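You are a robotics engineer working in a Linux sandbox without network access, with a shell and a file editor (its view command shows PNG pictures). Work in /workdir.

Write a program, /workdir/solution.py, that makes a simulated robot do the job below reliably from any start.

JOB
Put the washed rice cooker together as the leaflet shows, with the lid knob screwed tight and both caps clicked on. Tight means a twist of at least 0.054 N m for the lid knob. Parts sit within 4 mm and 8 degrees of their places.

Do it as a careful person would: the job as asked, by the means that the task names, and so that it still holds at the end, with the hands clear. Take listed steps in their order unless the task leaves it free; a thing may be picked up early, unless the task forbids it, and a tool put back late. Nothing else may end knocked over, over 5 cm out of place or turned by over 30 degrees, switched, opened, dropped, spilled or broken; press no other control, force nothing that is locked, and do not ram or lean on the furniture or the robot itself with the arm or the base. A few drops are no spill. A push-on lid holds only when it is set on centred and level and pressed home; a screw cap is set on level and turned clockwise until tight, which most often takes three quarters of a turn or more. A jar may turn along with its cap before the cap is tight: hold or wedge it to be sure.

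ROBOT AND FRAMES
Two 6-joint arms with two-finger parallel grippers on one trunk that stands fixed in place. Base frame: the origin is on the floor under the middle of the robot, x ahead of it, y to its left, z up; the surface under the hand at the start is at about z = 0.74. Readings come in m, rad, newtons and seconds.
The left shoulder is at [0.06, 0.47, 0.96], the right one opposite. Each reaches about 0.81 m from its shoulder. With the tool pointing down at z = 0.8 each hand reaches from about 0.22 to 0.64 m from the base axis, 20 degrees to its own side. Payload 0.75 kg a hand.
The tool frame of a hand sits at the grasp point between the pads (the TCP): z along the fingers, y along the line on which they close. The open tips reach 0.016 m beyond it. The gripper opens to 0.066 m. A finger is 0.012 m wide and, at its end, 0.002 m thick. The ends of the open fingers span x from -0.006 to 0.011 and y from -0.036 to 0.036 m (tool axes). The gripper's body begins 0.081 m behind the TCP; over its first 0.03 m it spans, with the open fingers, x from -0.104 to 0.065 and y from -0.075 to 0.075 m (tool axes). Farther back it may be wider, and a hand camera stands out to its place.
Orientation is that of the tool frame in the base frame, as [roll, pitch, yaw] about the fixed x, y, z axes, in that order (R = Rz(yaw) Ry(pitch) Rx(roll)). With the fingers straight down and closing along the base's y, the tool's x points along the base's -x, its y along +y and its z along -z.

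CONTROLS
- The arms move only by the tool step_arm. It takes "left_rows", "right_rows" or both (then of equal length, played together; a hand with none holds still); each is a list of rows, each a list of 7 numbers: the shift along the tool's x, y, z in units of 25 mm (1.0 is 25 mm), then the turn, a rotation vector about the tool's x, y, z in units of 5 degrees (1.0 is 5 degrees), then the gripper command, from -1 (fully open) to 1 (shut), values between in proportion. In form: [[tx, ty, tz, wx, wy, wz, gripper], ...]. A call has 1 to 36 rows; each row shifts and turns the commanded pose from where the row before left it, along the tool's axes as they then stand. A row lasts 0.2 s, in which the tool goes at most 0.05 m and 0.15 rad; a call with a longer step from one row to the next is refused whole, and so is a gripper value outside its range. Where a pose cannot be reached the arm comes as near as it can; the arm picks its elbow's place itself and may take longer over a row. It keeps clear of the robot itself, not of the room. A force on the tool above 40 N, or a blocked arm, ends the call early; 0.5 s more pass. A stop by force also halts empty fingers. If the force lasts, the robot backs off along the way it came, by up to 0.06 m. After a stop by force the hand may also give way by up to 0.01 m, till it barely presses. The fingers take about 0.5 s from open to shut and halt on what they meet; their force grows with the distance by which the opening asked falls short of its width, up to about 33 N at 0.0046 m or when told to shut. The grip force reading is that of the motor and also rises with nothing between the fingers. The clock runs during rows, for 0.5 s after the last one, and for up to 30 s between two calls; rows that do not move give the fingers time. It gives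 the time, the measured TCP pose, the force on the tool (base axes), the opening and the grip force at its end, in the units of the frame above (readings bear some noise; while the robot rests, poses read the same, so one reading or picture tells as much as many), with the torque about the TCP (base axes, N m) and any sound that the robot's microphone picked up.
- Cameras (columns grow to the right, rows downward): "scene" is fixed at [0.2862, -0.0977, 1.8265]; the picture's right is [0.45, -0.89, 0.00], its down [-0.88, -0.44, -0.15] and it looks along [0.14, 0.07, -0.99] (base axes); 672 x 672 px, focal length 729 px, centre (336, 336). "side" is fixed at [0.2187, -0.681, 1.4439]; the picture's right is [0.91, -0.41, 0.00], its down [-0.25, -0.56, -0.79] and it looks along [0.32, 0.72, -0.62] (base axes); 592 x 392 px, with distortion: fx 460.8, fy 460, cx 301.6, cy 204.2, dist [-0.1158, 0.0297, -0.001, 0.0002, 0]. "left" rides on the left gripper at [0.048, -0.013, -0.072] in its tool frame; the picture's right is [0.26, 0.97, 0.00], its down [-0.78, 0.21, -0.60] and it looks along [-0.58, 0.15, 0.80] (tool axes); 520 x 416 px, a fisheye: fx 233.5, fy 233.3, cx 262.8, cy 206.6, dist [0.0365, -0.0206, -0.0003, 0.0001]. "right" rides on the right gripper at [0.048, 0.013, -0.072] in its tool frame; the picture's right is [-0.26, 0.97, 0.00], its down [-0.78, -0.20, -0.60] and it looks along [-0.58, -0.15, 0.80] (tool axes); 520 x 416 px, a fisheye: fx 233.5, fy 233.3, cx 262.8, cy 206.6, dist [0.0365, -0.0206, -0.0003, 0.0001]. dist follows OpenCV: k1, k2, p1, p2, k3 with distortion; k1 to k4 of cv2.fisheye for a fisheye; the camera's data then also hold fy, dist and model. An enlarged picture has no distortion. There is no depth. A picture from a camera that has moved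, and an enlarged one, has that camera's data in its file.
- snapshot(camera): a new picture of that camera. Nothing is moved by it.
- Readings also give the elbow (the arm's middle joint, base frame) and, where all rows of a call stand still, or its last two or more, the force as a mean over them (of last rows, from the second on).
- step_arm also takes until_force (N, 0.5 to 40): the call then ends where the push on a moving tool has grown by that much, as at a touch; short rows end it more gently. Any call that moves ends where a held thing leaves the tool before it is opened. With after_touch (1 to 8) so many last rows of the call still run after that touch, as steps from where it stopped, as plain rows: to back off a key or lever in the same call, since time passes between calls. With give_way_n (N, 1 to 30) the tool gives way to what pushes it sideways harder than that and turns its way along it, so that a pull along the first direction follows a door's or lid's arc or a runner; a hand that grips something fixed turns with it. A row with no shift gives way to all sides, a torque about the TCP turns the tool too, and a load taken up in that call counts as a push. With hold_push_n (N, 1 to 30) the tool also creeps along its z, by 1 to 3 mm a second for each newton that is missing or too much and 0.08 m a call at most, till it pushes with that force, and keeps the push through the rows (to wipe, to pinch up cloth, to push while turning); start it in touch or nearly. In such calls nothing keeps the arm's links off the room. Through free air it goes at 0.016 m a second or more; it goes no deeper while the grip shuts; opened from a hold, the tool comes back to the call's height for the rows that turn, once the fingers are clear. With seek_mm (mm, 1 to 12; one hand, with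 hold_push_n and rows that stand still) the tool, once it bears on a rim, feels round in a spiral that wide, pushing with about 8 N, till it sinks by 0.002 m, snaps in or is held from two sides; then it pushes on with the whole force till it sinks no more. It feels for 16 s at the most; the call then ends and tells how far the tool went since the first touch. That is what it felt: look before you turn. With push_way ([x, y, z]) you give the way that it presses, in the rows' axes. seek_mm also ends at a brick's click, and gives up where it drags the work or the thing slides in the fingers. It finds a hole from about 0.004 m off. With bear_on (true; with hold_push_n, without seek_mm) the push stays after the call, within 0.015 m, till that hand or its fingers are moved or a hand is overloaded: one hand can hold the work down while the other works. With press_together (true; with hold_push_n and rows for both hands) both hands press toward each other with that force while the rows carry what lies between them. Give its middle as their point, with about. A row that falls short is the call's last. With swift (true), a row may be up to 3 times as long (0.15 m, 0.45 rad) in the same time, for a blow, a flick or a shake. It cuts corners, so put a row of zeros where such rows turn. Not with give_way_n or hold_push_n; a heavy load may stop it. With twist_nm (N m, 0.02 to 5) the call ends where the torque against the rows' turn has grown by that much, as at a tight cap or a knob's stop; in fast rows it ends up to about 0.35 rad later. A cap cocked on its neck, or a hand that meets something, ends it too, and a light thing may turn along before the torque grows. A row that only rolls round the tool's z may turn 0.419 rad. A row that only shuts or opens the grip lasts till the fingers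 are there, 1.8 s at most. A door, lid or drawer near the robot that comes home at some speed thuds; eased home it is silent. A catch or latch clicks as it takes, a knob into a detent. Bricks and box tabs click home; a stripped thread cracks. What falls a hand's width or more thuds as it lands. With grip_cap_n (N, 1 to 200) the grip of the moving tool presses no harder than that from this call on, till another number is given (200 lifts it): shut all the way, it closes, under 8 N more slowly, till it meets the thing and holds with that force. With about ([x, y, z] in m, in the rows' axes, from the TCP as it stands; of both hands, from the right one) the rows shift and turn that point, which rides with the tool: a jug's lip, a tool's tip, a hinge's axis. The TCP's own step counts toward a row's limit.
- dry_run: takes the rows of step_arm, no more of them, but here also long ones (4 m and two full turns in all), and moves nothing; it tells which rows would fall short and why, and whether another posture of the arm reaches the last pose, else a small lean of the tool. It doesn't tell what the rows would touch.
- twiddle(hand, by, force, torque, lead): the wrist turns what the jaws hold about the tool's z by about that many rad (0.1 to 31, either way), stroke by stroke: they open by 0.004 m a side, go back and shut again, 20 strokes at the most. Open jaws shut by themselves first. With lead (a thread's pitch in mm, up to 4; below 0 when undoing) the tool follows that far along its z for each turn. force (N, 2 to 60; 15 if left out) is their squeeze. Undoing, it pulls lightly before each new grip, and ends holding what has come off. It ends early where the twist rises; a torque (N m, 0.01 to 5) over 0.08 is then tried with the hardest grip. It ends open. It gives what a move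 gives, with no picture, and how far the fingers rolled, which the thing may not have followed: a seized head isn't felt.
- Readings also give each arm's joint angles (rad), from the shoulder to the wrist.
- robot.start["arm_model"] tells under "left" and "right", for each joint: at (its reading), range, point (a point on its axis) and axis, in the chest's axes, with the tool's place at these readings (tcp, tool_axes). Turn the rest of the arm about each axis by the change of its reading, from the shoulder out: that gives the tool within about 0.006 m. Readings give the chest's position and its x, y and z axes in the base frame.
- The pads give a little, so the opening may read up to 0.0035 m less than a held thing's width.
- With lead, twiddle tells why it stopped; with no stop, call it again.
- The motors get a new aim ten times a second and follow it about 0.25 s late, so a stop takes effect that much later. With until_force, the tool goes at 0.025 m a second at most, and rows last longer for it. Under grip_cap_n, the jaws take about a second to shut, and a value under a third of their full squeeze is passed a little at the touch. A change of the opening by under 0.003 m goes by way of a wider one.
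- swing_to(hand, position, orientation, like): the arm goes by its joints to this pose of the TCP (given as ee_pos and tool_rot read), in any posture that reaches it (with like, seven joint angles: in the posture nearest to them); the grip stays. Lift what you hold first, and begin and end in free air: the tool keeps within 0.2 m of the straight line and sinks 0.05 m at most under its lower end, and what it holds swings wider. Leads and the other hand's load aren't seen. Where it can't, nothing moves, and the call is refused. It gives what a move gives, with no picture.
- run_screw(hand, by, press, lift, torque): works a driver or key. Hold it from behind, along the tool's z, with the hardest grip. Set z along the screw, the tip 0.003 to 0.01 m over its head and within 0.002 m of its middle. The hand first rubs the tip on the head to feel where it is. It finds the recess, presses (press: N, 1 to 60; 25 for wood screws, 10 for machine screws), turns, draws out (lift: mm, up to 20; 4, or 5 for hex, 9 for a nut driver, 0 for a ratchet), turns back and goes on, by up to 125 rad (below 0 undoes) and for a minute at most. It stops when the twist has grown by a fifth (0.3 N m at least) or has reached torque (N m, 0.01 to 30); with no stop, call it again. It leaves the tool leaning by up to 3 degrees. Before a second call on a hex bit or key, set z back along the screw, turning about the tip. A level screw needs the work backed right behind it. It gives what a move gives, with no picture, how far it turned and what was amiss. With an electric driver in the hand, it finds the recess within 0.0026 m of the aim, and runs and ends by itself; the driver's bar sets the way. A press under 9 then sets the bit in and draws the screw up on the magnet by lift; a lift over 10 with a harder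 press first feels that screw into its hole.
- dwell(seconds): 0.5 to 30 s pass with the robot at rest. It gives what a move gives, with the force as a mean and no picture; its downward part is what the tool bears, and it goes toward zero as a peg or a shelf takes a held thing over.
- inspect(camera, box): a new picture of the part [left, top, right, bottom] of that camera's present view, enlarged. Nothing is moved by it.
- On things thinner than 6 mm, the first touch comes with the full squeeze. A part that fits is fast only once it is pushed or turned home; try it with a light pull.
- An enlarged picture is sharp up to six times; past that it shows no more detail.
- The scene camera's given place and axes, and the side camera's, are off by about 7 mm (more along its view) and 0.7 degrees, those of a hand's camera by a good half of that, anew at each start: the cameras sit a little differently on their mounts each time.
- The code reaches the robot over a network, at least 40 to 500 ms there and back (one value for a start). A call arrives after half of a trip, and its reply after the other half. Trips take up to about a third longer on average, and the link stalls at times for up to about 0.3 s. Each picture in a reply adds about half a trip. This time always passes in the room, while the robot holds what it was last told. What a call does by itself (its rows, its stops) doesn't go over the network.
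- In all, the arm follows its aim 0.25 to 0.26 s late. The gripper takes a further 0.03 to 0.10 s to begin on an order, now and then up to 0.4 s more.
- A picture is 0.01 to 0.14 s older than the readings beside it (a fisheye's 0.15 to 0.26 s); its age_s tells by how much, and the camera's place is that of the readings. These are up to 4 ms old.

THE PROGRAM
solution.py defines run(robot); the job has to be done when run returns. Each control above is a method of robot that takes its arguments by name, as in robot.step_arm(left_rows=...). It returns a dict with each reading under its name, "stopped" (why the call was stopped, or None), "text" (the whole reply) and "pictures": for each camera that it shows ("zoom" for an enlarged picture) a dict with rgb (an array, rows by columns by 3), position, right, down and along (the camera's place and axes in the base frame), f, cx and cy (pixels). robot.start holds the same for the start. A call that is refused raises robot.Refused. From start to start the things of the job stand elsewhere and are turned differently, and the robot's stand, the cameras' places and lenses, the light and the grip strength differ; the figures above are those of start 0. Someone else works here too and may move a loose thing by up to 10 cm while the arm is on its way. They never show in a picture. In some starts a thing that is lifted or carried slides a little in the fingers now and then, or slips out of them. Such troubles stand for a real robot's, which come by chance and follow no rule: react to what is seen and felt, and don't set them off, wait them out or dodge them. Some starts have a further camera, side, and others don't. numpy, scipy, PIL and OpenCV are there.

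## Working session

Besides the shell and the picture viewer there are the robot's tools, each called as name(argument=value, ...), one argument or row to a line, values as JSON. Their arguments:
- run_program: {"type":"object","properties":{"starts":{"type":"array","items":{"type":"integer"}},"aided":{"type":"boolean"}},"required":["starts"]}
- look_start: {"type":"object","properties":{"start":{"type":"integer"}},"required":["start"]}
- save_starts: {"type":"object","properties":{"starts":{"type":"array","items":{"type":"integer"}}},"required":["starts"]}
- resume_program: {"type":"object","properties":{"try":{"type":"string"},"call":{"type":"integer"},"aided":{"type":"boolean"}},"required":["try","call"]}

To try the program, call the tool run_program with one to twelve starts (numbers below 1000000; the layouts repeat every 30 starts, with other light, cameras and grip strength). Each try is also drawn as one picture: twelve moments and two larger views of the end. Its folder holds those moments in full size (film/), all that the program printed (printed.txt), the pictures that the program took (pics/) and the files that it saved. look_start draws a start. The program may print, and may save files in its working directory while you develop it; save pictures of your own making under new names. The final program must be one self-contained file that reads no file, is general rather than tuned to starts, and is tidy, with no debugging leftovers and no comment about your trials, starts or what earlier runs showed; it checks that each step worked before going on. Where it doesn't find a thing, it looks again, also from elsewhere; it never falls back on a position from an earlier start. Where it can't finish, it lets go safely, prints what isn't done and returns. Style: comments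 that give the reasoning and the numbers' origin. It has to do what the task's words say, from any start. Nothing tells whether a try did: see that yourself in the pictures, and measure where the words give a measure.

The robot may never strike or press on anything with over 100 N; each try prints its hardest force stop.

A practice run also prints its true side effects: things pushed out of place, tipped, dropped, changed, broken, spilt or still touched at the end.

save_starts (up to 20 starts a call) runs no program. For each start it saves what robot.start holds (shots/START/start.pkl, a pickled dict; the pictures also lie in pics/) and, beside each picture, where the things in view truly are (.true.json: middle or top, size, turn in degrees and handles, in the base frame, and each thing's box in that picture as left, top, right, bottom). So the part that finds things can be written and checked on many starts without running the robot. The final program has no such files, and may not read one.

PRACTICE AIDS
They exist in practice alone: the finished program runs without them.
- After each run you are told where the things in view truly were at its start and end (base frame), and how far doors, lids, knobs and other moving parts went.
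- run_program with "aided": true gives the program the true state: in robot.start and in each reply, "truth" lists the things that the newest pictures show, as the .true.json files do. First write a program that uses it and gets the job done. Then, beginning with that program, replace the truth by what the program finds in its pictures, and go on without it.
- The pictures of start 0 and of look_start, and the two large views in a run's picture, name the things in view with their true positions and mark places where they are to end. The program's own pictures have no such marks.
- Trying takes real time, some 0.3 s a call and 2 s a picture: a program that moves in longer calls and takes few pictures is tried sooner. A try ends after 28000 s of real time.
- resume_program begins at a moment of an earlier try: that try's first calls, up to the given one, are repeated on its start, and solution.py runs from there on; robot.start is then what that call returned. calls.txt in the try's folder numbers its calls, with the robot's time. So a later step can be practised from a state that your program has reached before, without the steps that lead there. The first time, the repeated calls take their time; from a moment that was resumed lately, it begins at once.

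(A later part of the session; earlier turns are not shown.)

```bash
cd /workdir; for s in 150 163 153 222; do echo "== $s"; grep "FIT\|TROUBLE\|=====\|truth" runs/049_start$s/notes.txt | cut -c1-220 | head -60; done
```

```text
== 150
[76 152s] ===== switch cap Lw26:0@-40>0@0 Lw26:45@0>45@75 Lw26:15@-105>15@0
[97 187s] ===== switch cap Lw26:45@0>45@74 Lw26:15@-105>15@0
[117 211s] ===== switch cap Lw26:15@-104>15@0
[119 214s] TROUBLE the switch cap is not where it should be
[130 226s] ===== switch cap Lw26:15@-108>15@0
[176 279s] FIT switch cap True {'switch cap'}
[176 279s]    truth switch cap switch ca [419.  54. 801.] y-90.0 t0; rice cook [501.  65. 802.] y-90.0 t0;
[179 282s] ===== drip cup Lw40:0@37>0@0
[259 372s] FIT drip cup True {'switch cap'}
[259 372s]    truth drip cup drip cup [516. 156. 819.] y-91.0 t0; rice cook [502.  66. 802.] y-90.0 t0;
[262 375s] ===== inner pot Lw7:11@-119>12@-74
[291 406s] FIT inner pot True {'switch cap'}
[291 406s]    truth inner pot inner pot [517.  54. 834.] y-44.0 t0; rice cook [502.  66. 802.] y-90.0 t0;
[294 409s] ===== steam basket Lw16:22@-89>22@-44
[323 441s] FIT steam basket True {'switch cap'}
[323 441s]    truth steam basket steam bas [519.  53. 867.] y-45.0 t0; rice cook [502.  66. 802.] y-90.0 t0;
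[326 447s] ===== lid Rw5:34@-14>45@78 Lw5:30@-86>30@3
[360 519s] ===== lid Lw5:29@-87>30@3
[388 558s] FIT lid True {'switch cap'}
[388 558s]    truth lid cooker li [518.  57. 889.] y-87.0 t0; rice cook [502.  66. 802.] y-90.0 t0;
[391 562s] ===== lid knob Lw32:21@50>75@-102
[396 567s] TROUBLE the arm fell short
[404 577s] ===== lid knob Lw32:7@6>82@2
[472 709s]    truth  lid knob [515.  55. 910.] y-16.0 t0; cooker li [515.  55. 889.] y-92.0 t0; steam bas [517.  56. 867.] y-46.0 t0; inner pot [518.  55. 834.] y-44.0 t0; rice cook [502.  66. 802.] y-90.0 t0;
[505 785s]    truth  lid knob [514.  56. 909.] y14.0 t0; cooker li [514.  56. 889.] y-95.0 t0; steam bas [516.  56. 867.] y-47.0 t0; inner pot [518.  55. 834.] y-44.0 t0; rice cook [502.  66. 802.] y-90.0 t0;
[535 854s]    truth  lid knob [516.  54. 908.] y43.0 t0; cooker li [516.  54. 889.] y-103.0 t0; steam bas [516.  56. 867.] y-47.0 t0; inner pot [519.  55. 834.] y-45.0 t0; rice cook [502.  66. 802.] y-90.0 t0;
[550 888s]    truth  lid knob [516.  56. 908.] y-65.0 t0; cooker li [516.  56. 889.] y-111.0 t0; steam bas [517.  56. 867.] y-47.0 t0; inner pot [519.  55. 834.] y-45.0 t0; rice cook [502.  66. 802.] y-90.0 t0;
[563 911s]    truth  lid knob [517.  55. 908.] y-34.0 t0; cooker li [517.  55. 889.] y-82.0 t0; steam bas [517.  55. 867.] y-45.0 t0; inner pot [519.  55. 834.] y-45.0 t0; rice cook [502.  66. 802.] y-90.0 t0;
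[582 942s]    truth  lid knob [517.  54. 908.] y-43.0 t0; cooker li [517.  54. 889.] y-85.0 t0; steam bas [518.  55. 867.] y-45.0 t0; inner pot [519.  55. 834.] y-45.0 t0; rice cook [502.  66. 802.] y-90.0 t0;
[596 965s]    truth  lid knob [516.  55. 908.] y-54.0 t0; cooker li [516.  55. 889.] y-96.0 t0; steam bas [517.  55. 867.] y-46.0 t0; inner pot [519.  55. 834.] y-45.0 t0; rice cook [502.  66. 802.] y-90.0 t0;
[609 988s]    truth  lid knob [517.  55. 908.] y-38.0 t0; cooker li [517.  55. 889.] y-81.0 t0; steam bas [517.  55. 867.] y-46.0 t0; inner pot [519.  55. 834.] y-45.0 t0; rice cook [502.  66. 802.] y-90.0 t0;
[623 1012s]    truth  lid knob [516.  54. 908.] y-47.0 t0; cooker li [516.  54. 889.] y-90.0 t0; steam bas [517.  55. 867.] y-47.0 t0; inner pot [519.  55. 834.] y-45.0 t0; rice cook [502.  66. 802.] y-90.0 t0;
[623 1012s] FIT lid knob True {'lid knob', 'switch cap'}
[623 1012s]    truth lid knob lid knob [516.  54. 908.] y-47.0 t0; rice cook [502.  66. 802.] y-90.0 t0;
[625 1015s] ===== vent cap Rw19:22@104>22@59 Lw19:30@-105>30@0
[650 1044s] ===== vent cap Lw19:29@-104>30@0
[722 1154s]    truth  lid knob [515.  54. 908.] y-48.0 t0; cooker li [515.  54. 889.] y-90.0 t0; steam bas [517.  54. 867.] y-47.0 t0; inner pot [519.  55. 834.] y-46.0 t0; rice cook [502.  66. 802.] y-90.0 t0;
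[722 1154s] FIT vent cap True {'vent cap', 'lid knob', 'switch cap'}
[722 1154s]    truth vent cap vent cap [553.  53. 900.] y-93.0 t0; rice cook [502.  66. 802.] y-90.0 t0;
[724 1156s] ===== paddle holder Rw56:22@-168>22@90
[758 1218s] FIT paddle holder True {'vent cap', 'lid knob', 'switch cap'}
[758 1218s]    truth paddle holder paddle ho [516. -42. 821.] y-90.0 t0; rice cook [502.  66. 802.] y-90.0 t0;
[761 1222s] ===== paddle Rw9:29@1>30@0
[793 1266s] FIT paddle True {'vent cap', 'lid knob', 'switch cap'}
[793 1266s]    truth paddle rice padd [518. -49. 876.] y-88.0 t2; rice cook [502.  66. 802.] y-90.0 t0;
== 163
[78 146s] ===== switch cap Rw26:29@-120>30@90 Lw26:15@-90>15@0
[112 188s] ===== switch cap Lw26:14@-90>15@0
[115 197s] TROUBLE no way to take the switch cap to its place
[126 210s] ===== switch cap Lw26:15@-89>15@0
[168 258s] FIT switch cap True {'switch cap'}
[168 258s]    truth switch cap switch ca [469.  54. 803.] y-90.0 t0; rice cook [551.  65. 802.] y-90.0 t0;
[171 262s] ===== drip cup Lw40:15@10>15@-90
[203 297s] FIT drip cup True {'switch cap'}
[203 297s]    truth drip cup drip cup [566. 155. 819.] y-90.0 t0; rice cook [551.  65. 802.] y-90.0 t0;
[206 301s] ===== inner pot Lw7:12@-75>12@-44
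[239 336s] FIT inner pot True {'switch cap'}
[239 336s]    truth inner pot inner pot [564.  55. 834.] y28.0 t0; rice cook [551.  65. 802.] y-90.0 t0;
[242 339s] ===== steam basket Lw16:29@-89>30@-44
[274 374s] FIT steam basket True {'switch cap'}
[274 374s]    truth steam basket steam bas [564.  55. 867.] y-46.0 t0; rice cook [551.  65. 802.] y-90.0 t0;
[277 378s] ===== lid Rw5:44@51>52@33
[309 424s] FIT lid True {'switch cap'}
[309 424s]    truth lid cooker li [563.  54. 889.] y-85.0 t0; rice cook [551.  65. 802.] y-90.0 t0;
[312 428s] ===== lid knob Lw32:29@-29>30@-40
[386 613s]    truth  lid knob [569.  53. 910.] y12.0 t0; cooker li [569.  53. 889.] y-90.0 t0; steam bas [568.  53. 867.] y-47.0 t0; inner pot [566.  54. 834.] y27.0 t0; rice cook [551.  65. 802.] y-90.0 t0;
[427 717s]    truth  lid knob [568.  52. 909.] y40.0 t0; cooker li [568.  52. 889.] y-96.0 t0; steam bas [568.  53. 867.] y-47.0 t0; inner pot [566.  54. 834.] y27.0 t0; rice cook [551.  65. 802.] y-90.0 t0;
[464 797s]    truth  lid knob [568.  53. 908.] y70.0 t0; cooker li [568.  53. 889.] y-101.0 t0; steam bas [568.  55. 867.] y-47.0 t0; inner pot [566.  54. 834.] y27.0 t0; rice cook [551.  65. 802.] y-90.0 t0;
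[488 847s]    truth  lid knob [569.  51. 908.] y-44.0 t0; cooker li [569.  51. 889.] y-113.0 t0; steam bas [568.  53. 867.] y-50.0 t0; inner pot [567.  53. 834.] y26.0 t0; rice cook [551.  65. 802.] y-90.0 t0;
[503 870s]    truth  lid knob [565.  55. 908.] y-11.0 t0; cooker li [565.  55. 889.] y-82.0 t0; steam bas [567.  54. 867.] y-47.0 t0; inner pot [567.  53. 834.] y26.0 t0; rice cook [551.  65. 802.] y-90.0 t0;
[518 901s]    truth  lid knob [566.  54. 908.] y-22.0 t0; cooker li [566.  54. 889.] y-92.0 t0; steam bas [567.  54. 867.] y-48.0 t0; inner pot [567.  53. 834.] y26.0 t0; rice cook [552.  65. 802.] y-90.0 t0;
[518 901s] FIT lid knob True {'lid knob', 'switch cap'}
[518 901s]    truth lid knob lid knob [566.  54. 908.] y-22.0 t0; rice cook [552.  65. 802.] y-90.0 t0;
[534 929s]    truth  lid knob [566.  52. 908.] y78.0 t0; cooker li [566.  52. 889.] y8.0 t0; steam bas [567.  53. 867.] y-46.0 t0; inner pot [567.  53. 834.] y26.0 t0; rice cook [552.  65. 802.] y-90.0 t0;
[548 953s]    truth  lid knob [566.  53. 908.] y67.0 t0; cooker li [566.  53. 889.] y-3.0 t0; steam bas [567.  53. 867.] y-48.0 t0; inner pot [567.  53. 834.] y26.0 t0; rice cook [552.  65. 802.] y-90.0 t0;
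[548 953s] ===== vent cap Lw19:22@-15>22@-47
[594 1013s]    truth  lid knob [565.  54. 908.] y67.0 t0; cooker li [565.  54. 889.] y-3.0 t0; steam bas [567.  54. 867.] y-48.0 t0; inner pot [567.  53. 834.] y26.0 t0; rice cook [552.  65. 802.] y-90.0 t0;
[612 1049s]    truth  lid knob [568.  54. 908.] y-9.0 t0; cooker li [568.  54. 889.] y-79.0 t0; steam bas [568.  52. 867.] y-93.0 t0; inner pot [568.  53. 834.] y-3.0 t0; rice cook [552.  65. 802.] y-90.0 t0;
[627 1075s]    truth  lid knob [567.  54. 908.] y-28.0 t0; cooker li [567.  54. 889.] y-98.0 t0; steam bas [567.  53. 867.] y-97.0 t0; inner pot [568.  53. 834.] y-5.0 t0; rice cook [552.  65. 802.] y-90.0 t0;
[639 1095s]    truth  lid knob [566.  52. 908.] y-12.0 t0; cooker li [566.  52. 889.] y-82.0 t0; steam bas [567.  53. 867.] y-97.0 t0; inner pot [568.  53. 834.] y-4.0 t0; rice cook [552.  65. 802.] y-90.0 t0;
[653 1121s]    truth  lid knob [566.  53. 908.] y-21.0 t0; cooker li [566.  53. 889.] y-90.0 t0; steam bas [567.  53. 867.] y-97.0 t0; inner pot [568.  53. 834.] y-5.0 t0; rice cook [552.  65. 802.] y-90.0 t0;
[653 1121s] FIT vent cap True {'lid knob', 'switch cap', 'vent cap'}
[653 1121s]    truth vent cap vent cap [604.  53. 900.] y-64.0 t0; rice cook [552.  65. 802.] y-90.0 t0;
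[655 1123s] ===== paddle holder Rw20:0@-96>0@0 Rw56:45@-14>45@89
[676 1144s] ===== paddle holder Rw56:44@-14>45@89
[716 1200s] FIT paddle holder True {'lid knob', 'switch cap', 'vent cap'}
[716 1200s]    truth paddle holder paddle ho [567. -43. 821.] y-90.0 t2; rice cook [552.  65. 802.] y-90.0 t0;
[719 1204s] ===== paddle Rw9:44@0>45@0
[759 1261s] FIT paddle True {'lid knob', 'switch cap', 'vent cap'}
[759 1261s]    truth paddle rice padd [564. -51. 876.] y-91.0 t1; rice cook [552.  65. 802.] y-90.0 t0;
== 153
[70 129s] ===== switch cap Rw15:14@59>15@45 Lw26:15@-45>15@0
[105 177s] ===== switch cap Lw26:15@-46>15@0
[149 239s] FIT switch cap True {'switch cap'}
[149 239s]    truth switch cap switch ca [419. 104. 801.] y-92.0 t0; rice cook [501. 115. 802.] y-90.0 t0;
[152 242s] ===== drip cup Lw40:0@-11>0@0
[183 286s] FIT drip cup True {'switch cap'}
[183 286s]    truth drip cup drip cup [517. 204. 819.] y-90.0 t0; rice cook [501. 115. 802.] y-90.0 t0;
[186 291s] ===== inner pot Lw7:11@-119>12@-90
[216 327s] FIT inner pot True {'switch cap'}
[216 327s]    truth inner pot inner pot [515. 104. 834.] y-64.0 t0; rice cook [501. 115. 802.] y-90.0 t0;
[219 330s] ===== steam basket Lw16:14@-89>15@-45
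[253 372s] FIT steam basket True {'switch cap'}
[253 372s]    truth steam basket steam bas [515. 104. 867.] y-46.0 t0; rice cook [501. 115. 802.] y-90.0 t0;
[256 375s] ===== lid Rw5:45@52>52@32
[296 441s] FIT lid True {'switch cap'}
[296 441s]    truth lid cooker li [516. 102. 889.] y-87.0 t0; rice cook [501. 115. 802.] y-90.0 t0;
[299 447s] ===== lid knob Lw32:14@-105>15@-42
[361 590s]    truth  lid knob [517. 103. 910.] y-93.0 t0; cooker li [517. 103. 889.] y-89.0 t0; steam bas [516. 104. 867.] y-46.0 t0; inner pot [515. 104. 834.] y-64.0 t0; rice cook [501. 115. 802.] y-90.0 t0;
[392 672s]    truth  lid knob [517. 104. 909.] y-67.0 t0; cooker li [517. 104. 889.] y-92.0 t0; steam bas [517. 103. 867.] y-46.0 t0; inner pot [516. 103. 834.] y-64.0 t0; rice cook [501. 115. 802.] y-90.0 t0;
[424 753s]    truth  lid knob [515. 104. 908.] y-37.0 t0; cooker li [515. 104. 889.] y-93.0 t0; steam bas [516. 104. 867.] y-47.0 t0; inner pot [516. 103. 834.] y-64.0 t0; rice cook [501. 115. 802.] y-90.0 t0;
[440 785s]    truth  lid knob [517. 103. 908.] y-136.0 t0; cooker li [517. 103. 889.] y-100.0 t0; steam bas [517. 103. 867.] y-47.0 t0; inner pot [516. 103. 834.] y-64.0 t0; rice cook [501. 115. 802.] y-90.0 t0;
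[454 809s]    truth  lid knob [514. 104. 908.] y-117.0 t0; cooker li [514. 104. 889.] y-81.0 t0; steam bas [515. 104. 867.] y-45.0 t0; inner pot [516. 103. 834.] y-64.0 t0; rice cook [501. 115. 802.] y-90.0 t0;
[471 841s]    truth  lid knob [515. 103. 908.] y-128.0 t0; cooker li [515. 103. 889.] y-92.0 t0; steam bas [515. 104. 867.] y-46.0 t0; inner pot [517. 103. 834.] y-65.0 t0; rice cook [501. 115. 802.] y-90.0 t0;
[471 841s] FIT lid knob True {'switch cap', 'lid knob'}
[471 841s]    truth lid knob lid knob [515. 103. 908.] y-128.0 t0; rice cook [501. 115. 802.] y-90.0 t0;
[473 844s] ===== vent cap Lw19:22@-104>22@-1
[512 911s]    truth  lid knob [516. 103. 908.] y-128.0 t0; cooker li [516. 103. 889.] y-92.0 t0; steam bas [516. 104. 867.] y-46.0 t0; inner pot [517. 103. 834.] y-65.0 t0; rice cook [501. 115. 802.] y-90.0 t0;
[512 911s] FIT vent cap True {'switch cap', 'lid knob', 'vent cap'}
[512 911s]    truth vent cap vent cap [554. 102. 900.] y138.0 t0; rice cook [501. 115. 802.] y-90.0 t0;
[514 913s] ===== paddle holder Rw56:37@-36>37@89
[520 925s] TROUBLE something is in the way
[526 933s] ===== paddle holder Rw56:30@-38>30@89
[556 980s] FIT paddle holder True {'switch cap', 'lid knob', 'vent cap'}
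[556 980s]    truth paddle holder paddle ho [516.   7. 821.] y-90.0 t2; rice cook [501. 115. 802.] y-90.0 t0;
[559 985s] ===== paddle Rw9:44@0>45@0
[593 1035s] FIT paddle True {'switch cap', 'lid knob', 'vent cap'}
[593 1035s]    truth paddle rice padd [515.   0. 876.] y-90.0 t1; rice cook [501. 115. 802.] y-90.0 t0;
== 222
[114 228s] ===== switch cap Lw26:14@-75>15@0
[163 296s] FIT switch cap True {'switch cap'}
[163 296s]    truth switch cap switch ca [419.   4. 801.] y-89.0 t0; rice cook [501.  15. 802.] y-90.0 t0;
[166 300s] ===== drip cup Lw40:14@-72>15@-89
[196 343s] FIT drip cup True {'switch cap'}
[196 343s]    truth drip cup drip cup [517. 105. 819.] y-90.0 t0; rice cook [501.  15. 802.] y-90.0 t0;
[199 348s] ===== inner pot Lw7:11@-59>12@-44
[252 422s] FIT inner pot True {'switch cap'}
[252 422s]    truth inner pot inner pot [516.   5. 834.] y-75.0 t0; rice cook [501.  15. 802.] y-90.0 t0;
[255 427s] ===== steam basket Lw16:30@30>30@-44
[289 478s] FIT steam basket True {'switch cap'}
[289 478s]    truth steam basket steam bas [516.   5. 867.] y-165.0 t0; rice cook [501.  15. 802.] y-90.0 t0;
[292 483s] ===== lid Rw5:30@-35>30@48
[302 519s] TROUBLE the fingers do not hold it
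[308 525s] ===== lid Rw5:30@-21>30@63
[338 567s] FIT lid True {'switch cap'}
[338 567s]    truth lid cooker li [516.   4. 889.] y-85.0 t0; rice cook [501.  15. 802.] y-90.0 t0;
[349 586s] ===== lid knob Rw32:14@109>30@49
[419 758s]    truth  lid knob [518.   3. 910.] y-117.0 t0; cooker li [518.   3. 889.] y-86.0 t0; steam bas [518.   4. 867.] y-165.0 t0; inner pot [517.   5. 834.] y-75.0 t0; rice cook [501.  15. 802.] y-90.0 t0;
[459 856s]    truth  lid knob [516.   4. 909.] y-86.0 t0; cooker li [516.   4. 889.] y-90.0 t0; steam bas [517.   4. 867.] y-165.0 t0; inner pot [517.   4. 834.] y-75.0 t0; rice cook [502.  15. 802.] y-90.0 t0;
[497 971s]    truth  lid knob [516.   2. 908.] y-57.0 t0; cooker li [516.   2. 889.] y-94.0 t0; steam bas [517.   4. 867.] y-166.0 t0; inner pot [518.   4. 834.] y-76.0 t0; rice cook [502.  15. 802.] y-90.0 t0;
[517 1013s]    truth  lid knob [517.   4. 908.] y-165.0 t0; cooker li [517.   4. 889.] y-105.0 t0; steam bas [518.   4. 867.] y-171.0 t0; inner pot [518.   4. 834.] y-76.0 t0; rice cook [502.  15. 802.] y-90.0 t0;
[531 1042s]    truth  lid knob [517.   4. 908.] y-141.0 t0; cooker li [517.   4. 889.] y-82.0 t0; steam bas [517.   4. 867.] y-171.0 t0; inner pot [518.   4. 834.] y-76.0 t0; rice cook [502.  15. 802.] y-90.0 t0;
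[549 1076s]    truth  lid knob [516.   3. 908.] y-153.0 t0; cooker li [516.   3. 889.] y-94.0 t0; steam bas [517.   5. 867.] y-173.0 t0; inner pot [518.   4. 834.] y-76.0 t0; rice cook [502.  15. 802.] y-90.0 t0;
[549 1076s] FIT lid knob True {'lid knob', 'switch cap'}
[549 1076s]    truth lid knob lid knob [516.   3. 908.] y-153.0 t0; rice cook [502.  15. 802.] y-90.0 t0;
[575 1136s]    truth  lid knob [515.   6. 908.] y118.0 t0; cooker li [515.   6. 889.] y178.0 t0; steam bas [517.   5. 867.] y117.0 t0; inner pot [517.   3. 834.] y-142.0 t0; rice cook [502.  15. 802.] y-90.0 t0;
[575 1136s] ===== vent cap Rw19:22@104>22@41
[623 1204s]    truth  lid knob [515.   6. 908.] y118.0 t0; cooker li [515.   6. 889.] y177.0 t0; steam bas [517.   5. 867.] y117.0 t0; inner pot [517.   3. 834.] y-142.0 t0; rice cook [502.  15. 802.] y-90.0 t0;
[642 1238s]    truth  lid knob [517.   4. 908.] y-140.0 t0; cooker li [517.   4. 889.] y-84.0 t0; steam bas [517.   4. 867.] y128.0 t0; inner pot [517.   3. 834.] y-142.0 t0; rice cook [502.  15. 802.] y-90.0 t0;
[660 1276s]    truth  lid knob [516.   4. 908.] y-148.0 t0; cooker li [516.   4. 889.] y-89.0 t0; steam bas [517.   3. 867.] y128.0 t0; inner pot [517.   3. 834.] y-142.0 t0; rice cook [502.  15. 802.] y-90.0 t0;
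[660 1276s] FIT vent cap True {'lid knob', 'switch cap', 'vent cap'}
[660 1276s]    truth vent cap vent cap [555.   5. 901.] y132.0 t0; rice cook [502.  15. 802.] y-90.0 t0;
[663 1280s] ===== paddle holder Rw56:14@78>15@90
[696 1329s] FIT paddle holder True {'lid knob', 'switch cap', 'vent cap'}
[696 1329s]    truth paddle holder paddle ho [516. -93. 821.] y-90.0 t0; rice cook [502.  15. 802.] y-90.0 t0;
[699 1334s] ===== paddle Rw9:14@2>15@0
[733 1379s] FIT paddle True {'lid knob', 'switch cap', 'vent cap'}
[733 1379s]    truth paddle rice padd [ 515. -100.  876.] y-90.0 t1; rice cook [502.  15. 802.] y-90.0 t0;
```

```bash
cd /workdir; sed -n '/^\[112 /,/^\[171 /p' runs/049_start163/notes.txt | cut -c1-200
```

```text
[112 188s] look switch cap 0.68 142 [-1.3 -0.2 -0.1 13.8  2.6  3.9]
[112 188s] ===== switch cap Lw26:14@-90>15@0
[115 194s] look switch cap 0.44 165 [ -2.   10.4 -10.1  -4.   -2.8 -12. ]
[115 197s] TROUBLE no way to take the switch cap to its place
[119 201s] cooker 0.57 [ 0.   0.   0.  -0.  -0.  -0.1]
[121 204s] search switch cap [-184.    92.     8.8] 0.76
[121 204s] hole switch cap [-0. -0. -1.] sight 1.00 dark 0.00
[123 206s] hole switch cap [ 0. -1.  0.] sight 0.55 dark -0.03
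[126 209s] hole switch cap [-0.  1. -0.] sight 0.65 dark -0.03
[126 210s] ===== switch cap Lw26:15@-89>15@0
[129 214s] look switch cap 0.7 170 [-0.9  1.3 -0.4 14.9 -0.1  2. ]
[133 217s] pick miss [ 0.5 -0.8 -0.9 -1.4 12.4 -6.2]
[134 218s] shut pad [-185.1   93.2   11.2] w 25.4 gf 28 F [ 2.2 -1.6  0.9] M [ 4.  2. -2.]
[135 219s] lifted pad [-184.9   94.6   40.9] w 25.4 gf 29 F [-0.7  0.5 -4.2] M [-11. -16.  10.]
[141 226s] held 0.68 131 0.68 131 [-0.9 -0.1  0.8 26.3 -1.4  0.7]
[141 226s] base cooker 0.41 531 [ 0.2  0.3 -0.9  0.1 -1.8  0.2]
[141 226s] room [0.3 0.3 0.3] free 5.8 elbow 1.07
[145 231s] peck 0 [0. 0.] hover [-0.  -0.  -9.4 11.5  5.   1.3]
[146 231s]    sink [-0.4  0.3 -9.2 13.3  6.2  1.8] balk 3.3 Fz 1.7
[147 232s]    sink [ 0.3 -0.2 -3.5 14.7 11.3  9.5] balk 0.0 Fz 0.8
[148 234s]    sink [-0.4 -0.5 -1.7 19.4 12.8  9. ] balk 1.7 Fz 0.8
[149 235s]    sink [ 0.4  0.4  0.7 24.8 15.4  9.7] balk 0.3 Fz 5.1
[151 237s] held 0.68 136 0.68 136 [ 0.2 -0.1 -0.1  4.9 10.2  7. ]
[151 237s] tipping 0.28/1.5 0.47/1.8 0.18/4.9 0.18/10.9 0.08/14.5
[151 237s] left [ 0.4 -0.4  0.8]
[152 238s] open pad [-99.4   1.1  51.5] w 42.5 gf 0 F [ 2.6 -3.2  1.4] M [14.  7.  1.]
[154 241s] look switch cap 0.73 201 [ 1.1  0.3  0.3 -1.8  6.8 26.8]
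[156 244s] cooker 0.58 [ 0.   0.   0.  -0.  -0.   0.1]
[156 244s] press Lw0:15@0>15@0
[164 251s]    >> None heard: snap
[167 256s] push 4 [ 0.4 -0.5  0.3 -8.3 -5.6 -3.1]
[167 256s]  pad [-94.8   0.5  65.6] w 4.9 gf 0 F [-3.9  4.2  3.5] M [-13. -13.  -8.]
[168 258s] FIT switch cap True {'switch cap'}
[168 258s]    truth switch cap switch ca [469.  54. 803.] y-90.0 t0; rice cook [551.  65. 802.] y-90.0 t0;
[168 258s] SAVED s1.pkl after call 168
[170 261s] cooker 0.58 [ 0.   0.   0.  -0.  -0.  -0.1]
[171 262s] check drip cup 0.49 [ 0.3  0.   0.   0.9  2.  17.1]
```

```bash
cd /workdir; for f in runs/04[0-9]_start*/notes.txt; do z=$(grep -m1 "truth switch cap" $f | sed 's/.*switch ca \[\([^]]*\)\].*/\1/'); p=$(awk '/FIT switch cap/{exit} /push |heard|press L|press R/{print}' $f | sed 's/^\[\([0-9]*\) [0-9]*s\]/\1/' | cut -c1-36 | tr '\n' ';' | tr -s ' '); echo "$(dirname $f | sed 's/runs.//') [$z] $p" | cut -c1-230; done
```

```text
042_start101 [469.  54. 801.] 107 press Lw0:15@0>15@0;112 push 4 [ 1.1 -0. -0.4 -1.9 ;113 >> None heard: snap;113 push 7 [ 0.2 0.8 1.1 -1.9 -8. ;
042_start103 [469.  54. 801.] 173 press Lw0:15@0>15@0;179 push 4 [ 0.3 -0.1 -0.3 3.2 -2.1;180 push 7 [ 1. 0. 1.2 2.3 -4. ;181 >> None heard: snap;181 push 10 [0.2 0.8 2.6 0.9 0.9 3.2;
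042_start222 [419.   4. 801.] 242 press Lw0:15@0>15@0;247 push 4 [ 1.2 0.4 -0.6 -2.7 -8.3;248 push 7 [ 0.7 0.3 -0.4 -4.5 -6.2;249 push 10 [-0. 1.6 0. -1.2 -1.;250 >> None heard: snap;250 push 13 [ 2.9 1.3 4.1 -6.5 -5.;
042_start225 [] 
042_start233 [419.  55. 801.] 116 >> None heard: snap;
042_start92 [469.  54. 801.] 105 press Lw0:15@0>15@0;110 push 4 [ 0.7 -0.6 -0.4 -0.2 -2.5;111 push 7 [ 0.6 -0.6 -0. -0.2 -2.5;112 >> None heard: snap;112 push 10 [ 1. 0. 3.5 -0.1 -7.;
042_start98 [519.   4. 803.] 119 press Lw0:60@-14>60@-14;127 push 4 [-0.1 -1.1 -1.6 -0.5 -4.5;128 push 7 [-1.9 -1.2 0.3 -4.3 -6.5;129 push 10 [-1.4 -0.2 3.7 -1.9 -7.;130 push 13 [ 2.5 2.4 7.1 -4.1;131 >> None heard: snap;
043_start134 [469.  54. 801.] 100 press Lw0:15@0>15@0;106 push 4 [ 2. 0. 1.4 -3.4 -1.1;107 push 7 [ 1.9 0. 1.6 -3.3 -1.1;108 >> None heard: snap;108 push 10 [0.3 1. 3.7 2.4 1.9 2.9;
043_start136 [469.  54. 801.] 104 press Lw0:15@0>15@0;111 push 4 [ 0. -0.1 -0.2 3. 3.4;112 push 7 [-0.2 0.3 0.1 3.1 1.4;113 push 10 [-0.5 0.4 0.3 4.9 3.;114 >> None heard: snap;114 push 13 [ 1. 0.8 3.7 -0.6 -0.;
043_start137 [419.   4. 801.] 109 press Lw0:15@0>15@0;116 push 4 [ 0.3 -0.8 -0.4 0.4 -2.2;117 push 7 [-0.3 -0.3 -0.3 1.3 -2.1;118 push 10 [-0.6 0.5 0.5 5.1 0.;119 >> None heard: snap;119 push 13 [ 1.7 0.4 4.1 3.7 -6.;
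043_start138 [416. 106. 801.] 494 press Lw0:15@-2>15@-2;501 push 4 [ 0.2 -0. -0.7 7.8 5.1;502 push 7 [ 0.2 0.1 -0.3 7.8 5.1;503 push 10 [ 0.4 -0. 0.5 7.8 5.;504 >> None heard: snap;504 push 13 [0.6 0.2 2.8 6.6 1.1 5.1;
043_start139 [519.  54. 801.] 98 press Lw0:15@0>15@0;103 push 4 [ 0.2 -0.6 -0.2 -0.6 -1.5;104 push 7 [ 0.1 -0.5 -0.4 -0.7 -1.6;105 push 10 [-0.8 0.6 -0.3 2. 2.;106 >> None heard: snap;106 push 13 [ 0.6 0.8 4.1 1.5 -6.;
043_start140 [469.  54. 801.] 104 press Lw0:15@0>15@0;109 push 4 [ 0. 0.4 -0. 2.4 1.8;110 push 7 [0.1 0.5 0.4 1.7 0.4 8.6];111 push 10 [-0.4 0.9 1.3 2.6 0.;112 >> None heard: snap;112 push 13 [ 4.2 1.4 7.9 -7.8;
043_start141 [519. 104. 801.] 107 press Lw0:15@0>15@0;116 push 4 [-0. 0. 0.1 2.3 2.4;117 push 7 [-0.2 0.1 0.3 4.2 2.3;118 push 10 [-0.1 0.3 0.9 1.9 0.;119 >> None heard: snap;119 push 13 [ 0.9 0.7 5.6 1.6 -6.;
043_start142 [419.   4. 801.] 107 press Lw0:15@0>15@0;113 push 4 [ 2. -0.7 2.1 -4.8 -2. ;114 push 7 [ 1.5 -0.1 2.1 -0.8 -0.1;115 push 10 [0.2 0.8 2.3 6. 4.8 3.9;116 >> None heard: snap;116 push 13 [ 0.8 1.1 5.1 4. -0.;
043_start222 [419.   4. 801.] 141 press Lw0:15@0>15@0;147 push 4 [ 0.3 0.1 -0.8 1.3 0.4;148 push 7 [ 0. 0.6 -0.9 3.5 3.2;149 >> None heard: snap;149 push 10 [ 2.2 1.2 3.1 2.7 -6.;
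043_start225 [469.  54. 801.] 113 press Lw0:15@0>15@0;119 push 4 [ 0. -0.7 -0.7 -2.5 -4.2;120 push 7 [-0.5 -0.5 -0.5 -2.6 -1.2;121 push 10 [-0.7 -0. 0.7 -2.9 -3.;122 >> None heard: snap;122 push 13 [ 0.3 0.4 2.7 -4.6 -7.;
044_start120 [420.  59. 803.] 275 press Lw0:75@14>75@14;281 push 4 [ 0.7 -1.4 -0.8 -5.1 -5.7;282 push 7 [-1.6 -1.1 0. -5.7 -1.7;283 push 10 [-1.8 0. 0.4 -3.8 -1.;284 push 13 [-1.9 -0.1 1.1 3.6 -0.;285 push 16 [ 0.3 0.4 4.3 -2.1 -3
044_start144 [470.  55. 803.] 124 press Lw0:75@14>75@14;132 push 4 [-0.2 -0.2 -1. 2.9 -8.3;133 push 7 [-1.1 0.8 -0.7 -0.3 1.1;134 push 10 [-1. 0.1 1. -3.2 -2.;135 push 13 [-1.3 0.4 1.8 0.4 -4.;136 push 16 [ 0.4 0.4 4.7 -4.6;137 pu
044_start145 [469.  54. 803.] 101 press Lw0:75@0>75@0;109 push 4 [ 0.5 0.5 -0.6 0.4 -3.7;110 push 7 [-1.4 -1.3 0.3 -6.5 -6.3;111 push 10 [-1.2 -0.8 1.3 -2.2 -4.;112 push 13 [ 0.5 0.2 6.5 -7.7 -8.;113 >> None heard: snap;
044_start146 [469.  54. 803.] 140 press Lw0:75@0>75@0;146 push 4 [-1.4 -1.1 -0.5 -5.4 -4.2;147 push 7 [-1.1 -1.2 -0.1 -4.8 -6.1;148 push 10 [-0.7 0.2 0.7 -2. -4.;149 push 13 [-0.6 0.3 1.6 0. -3.;150 push 16 [ 0.8 -0.2 9.3 -11.6;15
044_start147 [469.  54. 803.] 135 press Lw0:75@0>75@0;140 push 4 [ 0.4 0.4 -1. -2. -2.6;141 push 7 [-1.1 -0.3 -0.7 -5.3 1.5;142 push 10 [-2.2 0.3 0.3 -0.9 1.;143 push 13 [-0.8 0.6 1.6 -1.4 5.;144 push 16 [ 1.1 -0.8 8.4 -15.5;145 >
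044_start148 [469.  55. 803.] 137 press Lw0:75@0>75@0;144 push 4 [-0. 0.2 -0.4 -0.1 -7.6;145 push 7 [-2.2 -0.8 -0.4 -3. -3.9;146 push 10 [-1.9 -0.8 0.5 -3.6 -4.;147 push 13 [-0.5 -0.2 2.6 -1. -5.;148 push 16 [ 1. -0.9 9.5 -7.4;149
044_start149 [419.   4. 802.] 98 press Rw0:75@0>75@0;106 push 4 [-0.3 -0. -0.4 -2.6 -4.4;107 push 7 [ -0.7 -0.5 0.3 -0.7 ;108 push 10 [ -1.3 -0.9 0.7 5. ;109 push 13 [ 1.3 -1.1 3.9 5.6 -1.;110 push 16 [-1. 0.3 6.5 5.3 -0.;111 >> N
044_start222 [419.   4. 803.] 142 press Lw0:75@0>75@0;148 push 4 [-0.2 1.3 -0.5 -3. -1.3;149 push 7 [-1.6 -0.4 0.3 -5.4 -0.6;150 push 10 [-1.1 -0.4 1.2 -4.3 3.;151 push 13 [ 1.7 -0.2 5.4 -5. 1.;152 push 16 [ 0.5 -0.6 8.7 -7.5 -5.;
044_start225 [468.  54. 803.] 109 press Lw0:75@0>75@0;114 push 4 [-0.3 -0.3 -0.4 -3. -2.9;115 push 7 [-2.3 -0.5 0.2 -2.6 1.2;116 push 10 [-2.3 -0.6 0.6 -0.6 1.;117 push 13 [ 0.4 -0.3 4.8 -6.4 -3.;118 push 16 [ 1.5 0.7 9.3 -10.3;16
046_start318 [416. 107. 801.] 162 press Lw0:15@-2>15@-2;168 push 4 [-0.3 0.1 -0.8 3. 8.8;169 push 7 [0.1 0.2 0.1 5.8 1.7 1.7];170 push 10 [-0.1 0.5 0.6 5.8 1.;171 >> None heard: snap;171 push 13 [ 0.6 0.3 2.7 3.7 -4.;
046_start321 [519. 104. 801.] 101 press Lw0:15@0>15@0;108 push 4 [-0.2 -0.8 -0.7 1.1 2.6;109 push 7 [-0.6 -0.3 -0.3 2. 3.5;110 >> None heard: snap;110 push 10 [ 1.6 0.4 5.6 0.8 -4.;
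047_start321 [] 
048_start321 [] 
049_start150 [419.  54. 801.] 166 press Lw0:15@0>15@0;172 push 4 [-0. -1.2 -0.5 1.6 2. ;173 push 7 [ 0.3 -0.9 1.3 2.4 -1. ;174 push 10 [ 1.4 -0.4 3.9 -1.7 -4.;175 >> None heard: snap;175 push 13 [0.5 0.8 4.7 3.4 0.1 4.7;
049_start153 [419. 104. 801.] 141 press Lw0:15@0>15@0;146 push 4 [ 0.5 -0.9 -0.7 -5. -3.4;147 push 7 [ 0.3 -0.5 0.1 1.5 0.7;148 >> None heard: snap;148 push 10 [ 0.2 -0.6 1.2 -0.5 -1.;
049_start159 [469.  54. 801.] 122 press Lw0:15@0>15@0;128 push 4 [ 0.4 -0.2 -0.1 1.2 -1.2;129 push 7 [ 0.8 -0.6 0.6 -0.8 -2.2;130 >> None heard: snap;130 push 10 [ 1.8 -0.1 4.4 -3. -8.;
049_start163 [469.  54. 803.] 156 press Lw0:15@0>15@0;164 >> None heard: snap;167 push 4 [ 0.4 -0.5 0.3 -8.3 -5.6;
049_start164 [469.  54. 801.] 132 press Lw0:15@0>15@0;138 push 4 [ 0.9 0. -0.4 0.9 1.4;139 push 7 [0.6 0.2 0.1 1. 0.4 4.6];140 >> None heard: snap;140 push 10 [0.6 0.4 1.5 0.9 0.5 4.6;
049_start168 [419. 104. 801.] 168 press Lw0:15@0>15@0;174 push 4 [ 0.1 -0.4 -0.7 1.2 -0.3;175 push 7 [-0.3 0.1 -0.5 4.2 -0.3;176 push 10 [-0.1 0.2 0.6 4.2 -0.;177 >> None heard: snap;177 push 13 [ 0.7 -0.1 2.3 1.2 -2.;
049_start178 [469.  54. 801.] 130 press Lw0:15@0>15@0;136 push 4 [ 0.5 0.1 -0. 1. -0.8;137 push 7 [ 0.4 0.2 0.2 1. -0.8;138 >> None heard: snap;138 push 10 [-0.4 0.5 1.5 1. 4.;
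049_start222 [419.   4. 801.] 153 press Lw0:15@0>15@0;160 push 4 [ 0. -0.2 -0.6 0.2 4.7;161 push 7 [ 1.2 -0.1 1.7 -0.3 -1.2;162 >> None heard: snap;162 push 10 [ 1.4 0.2 3.3 -1.5 -3.;
```

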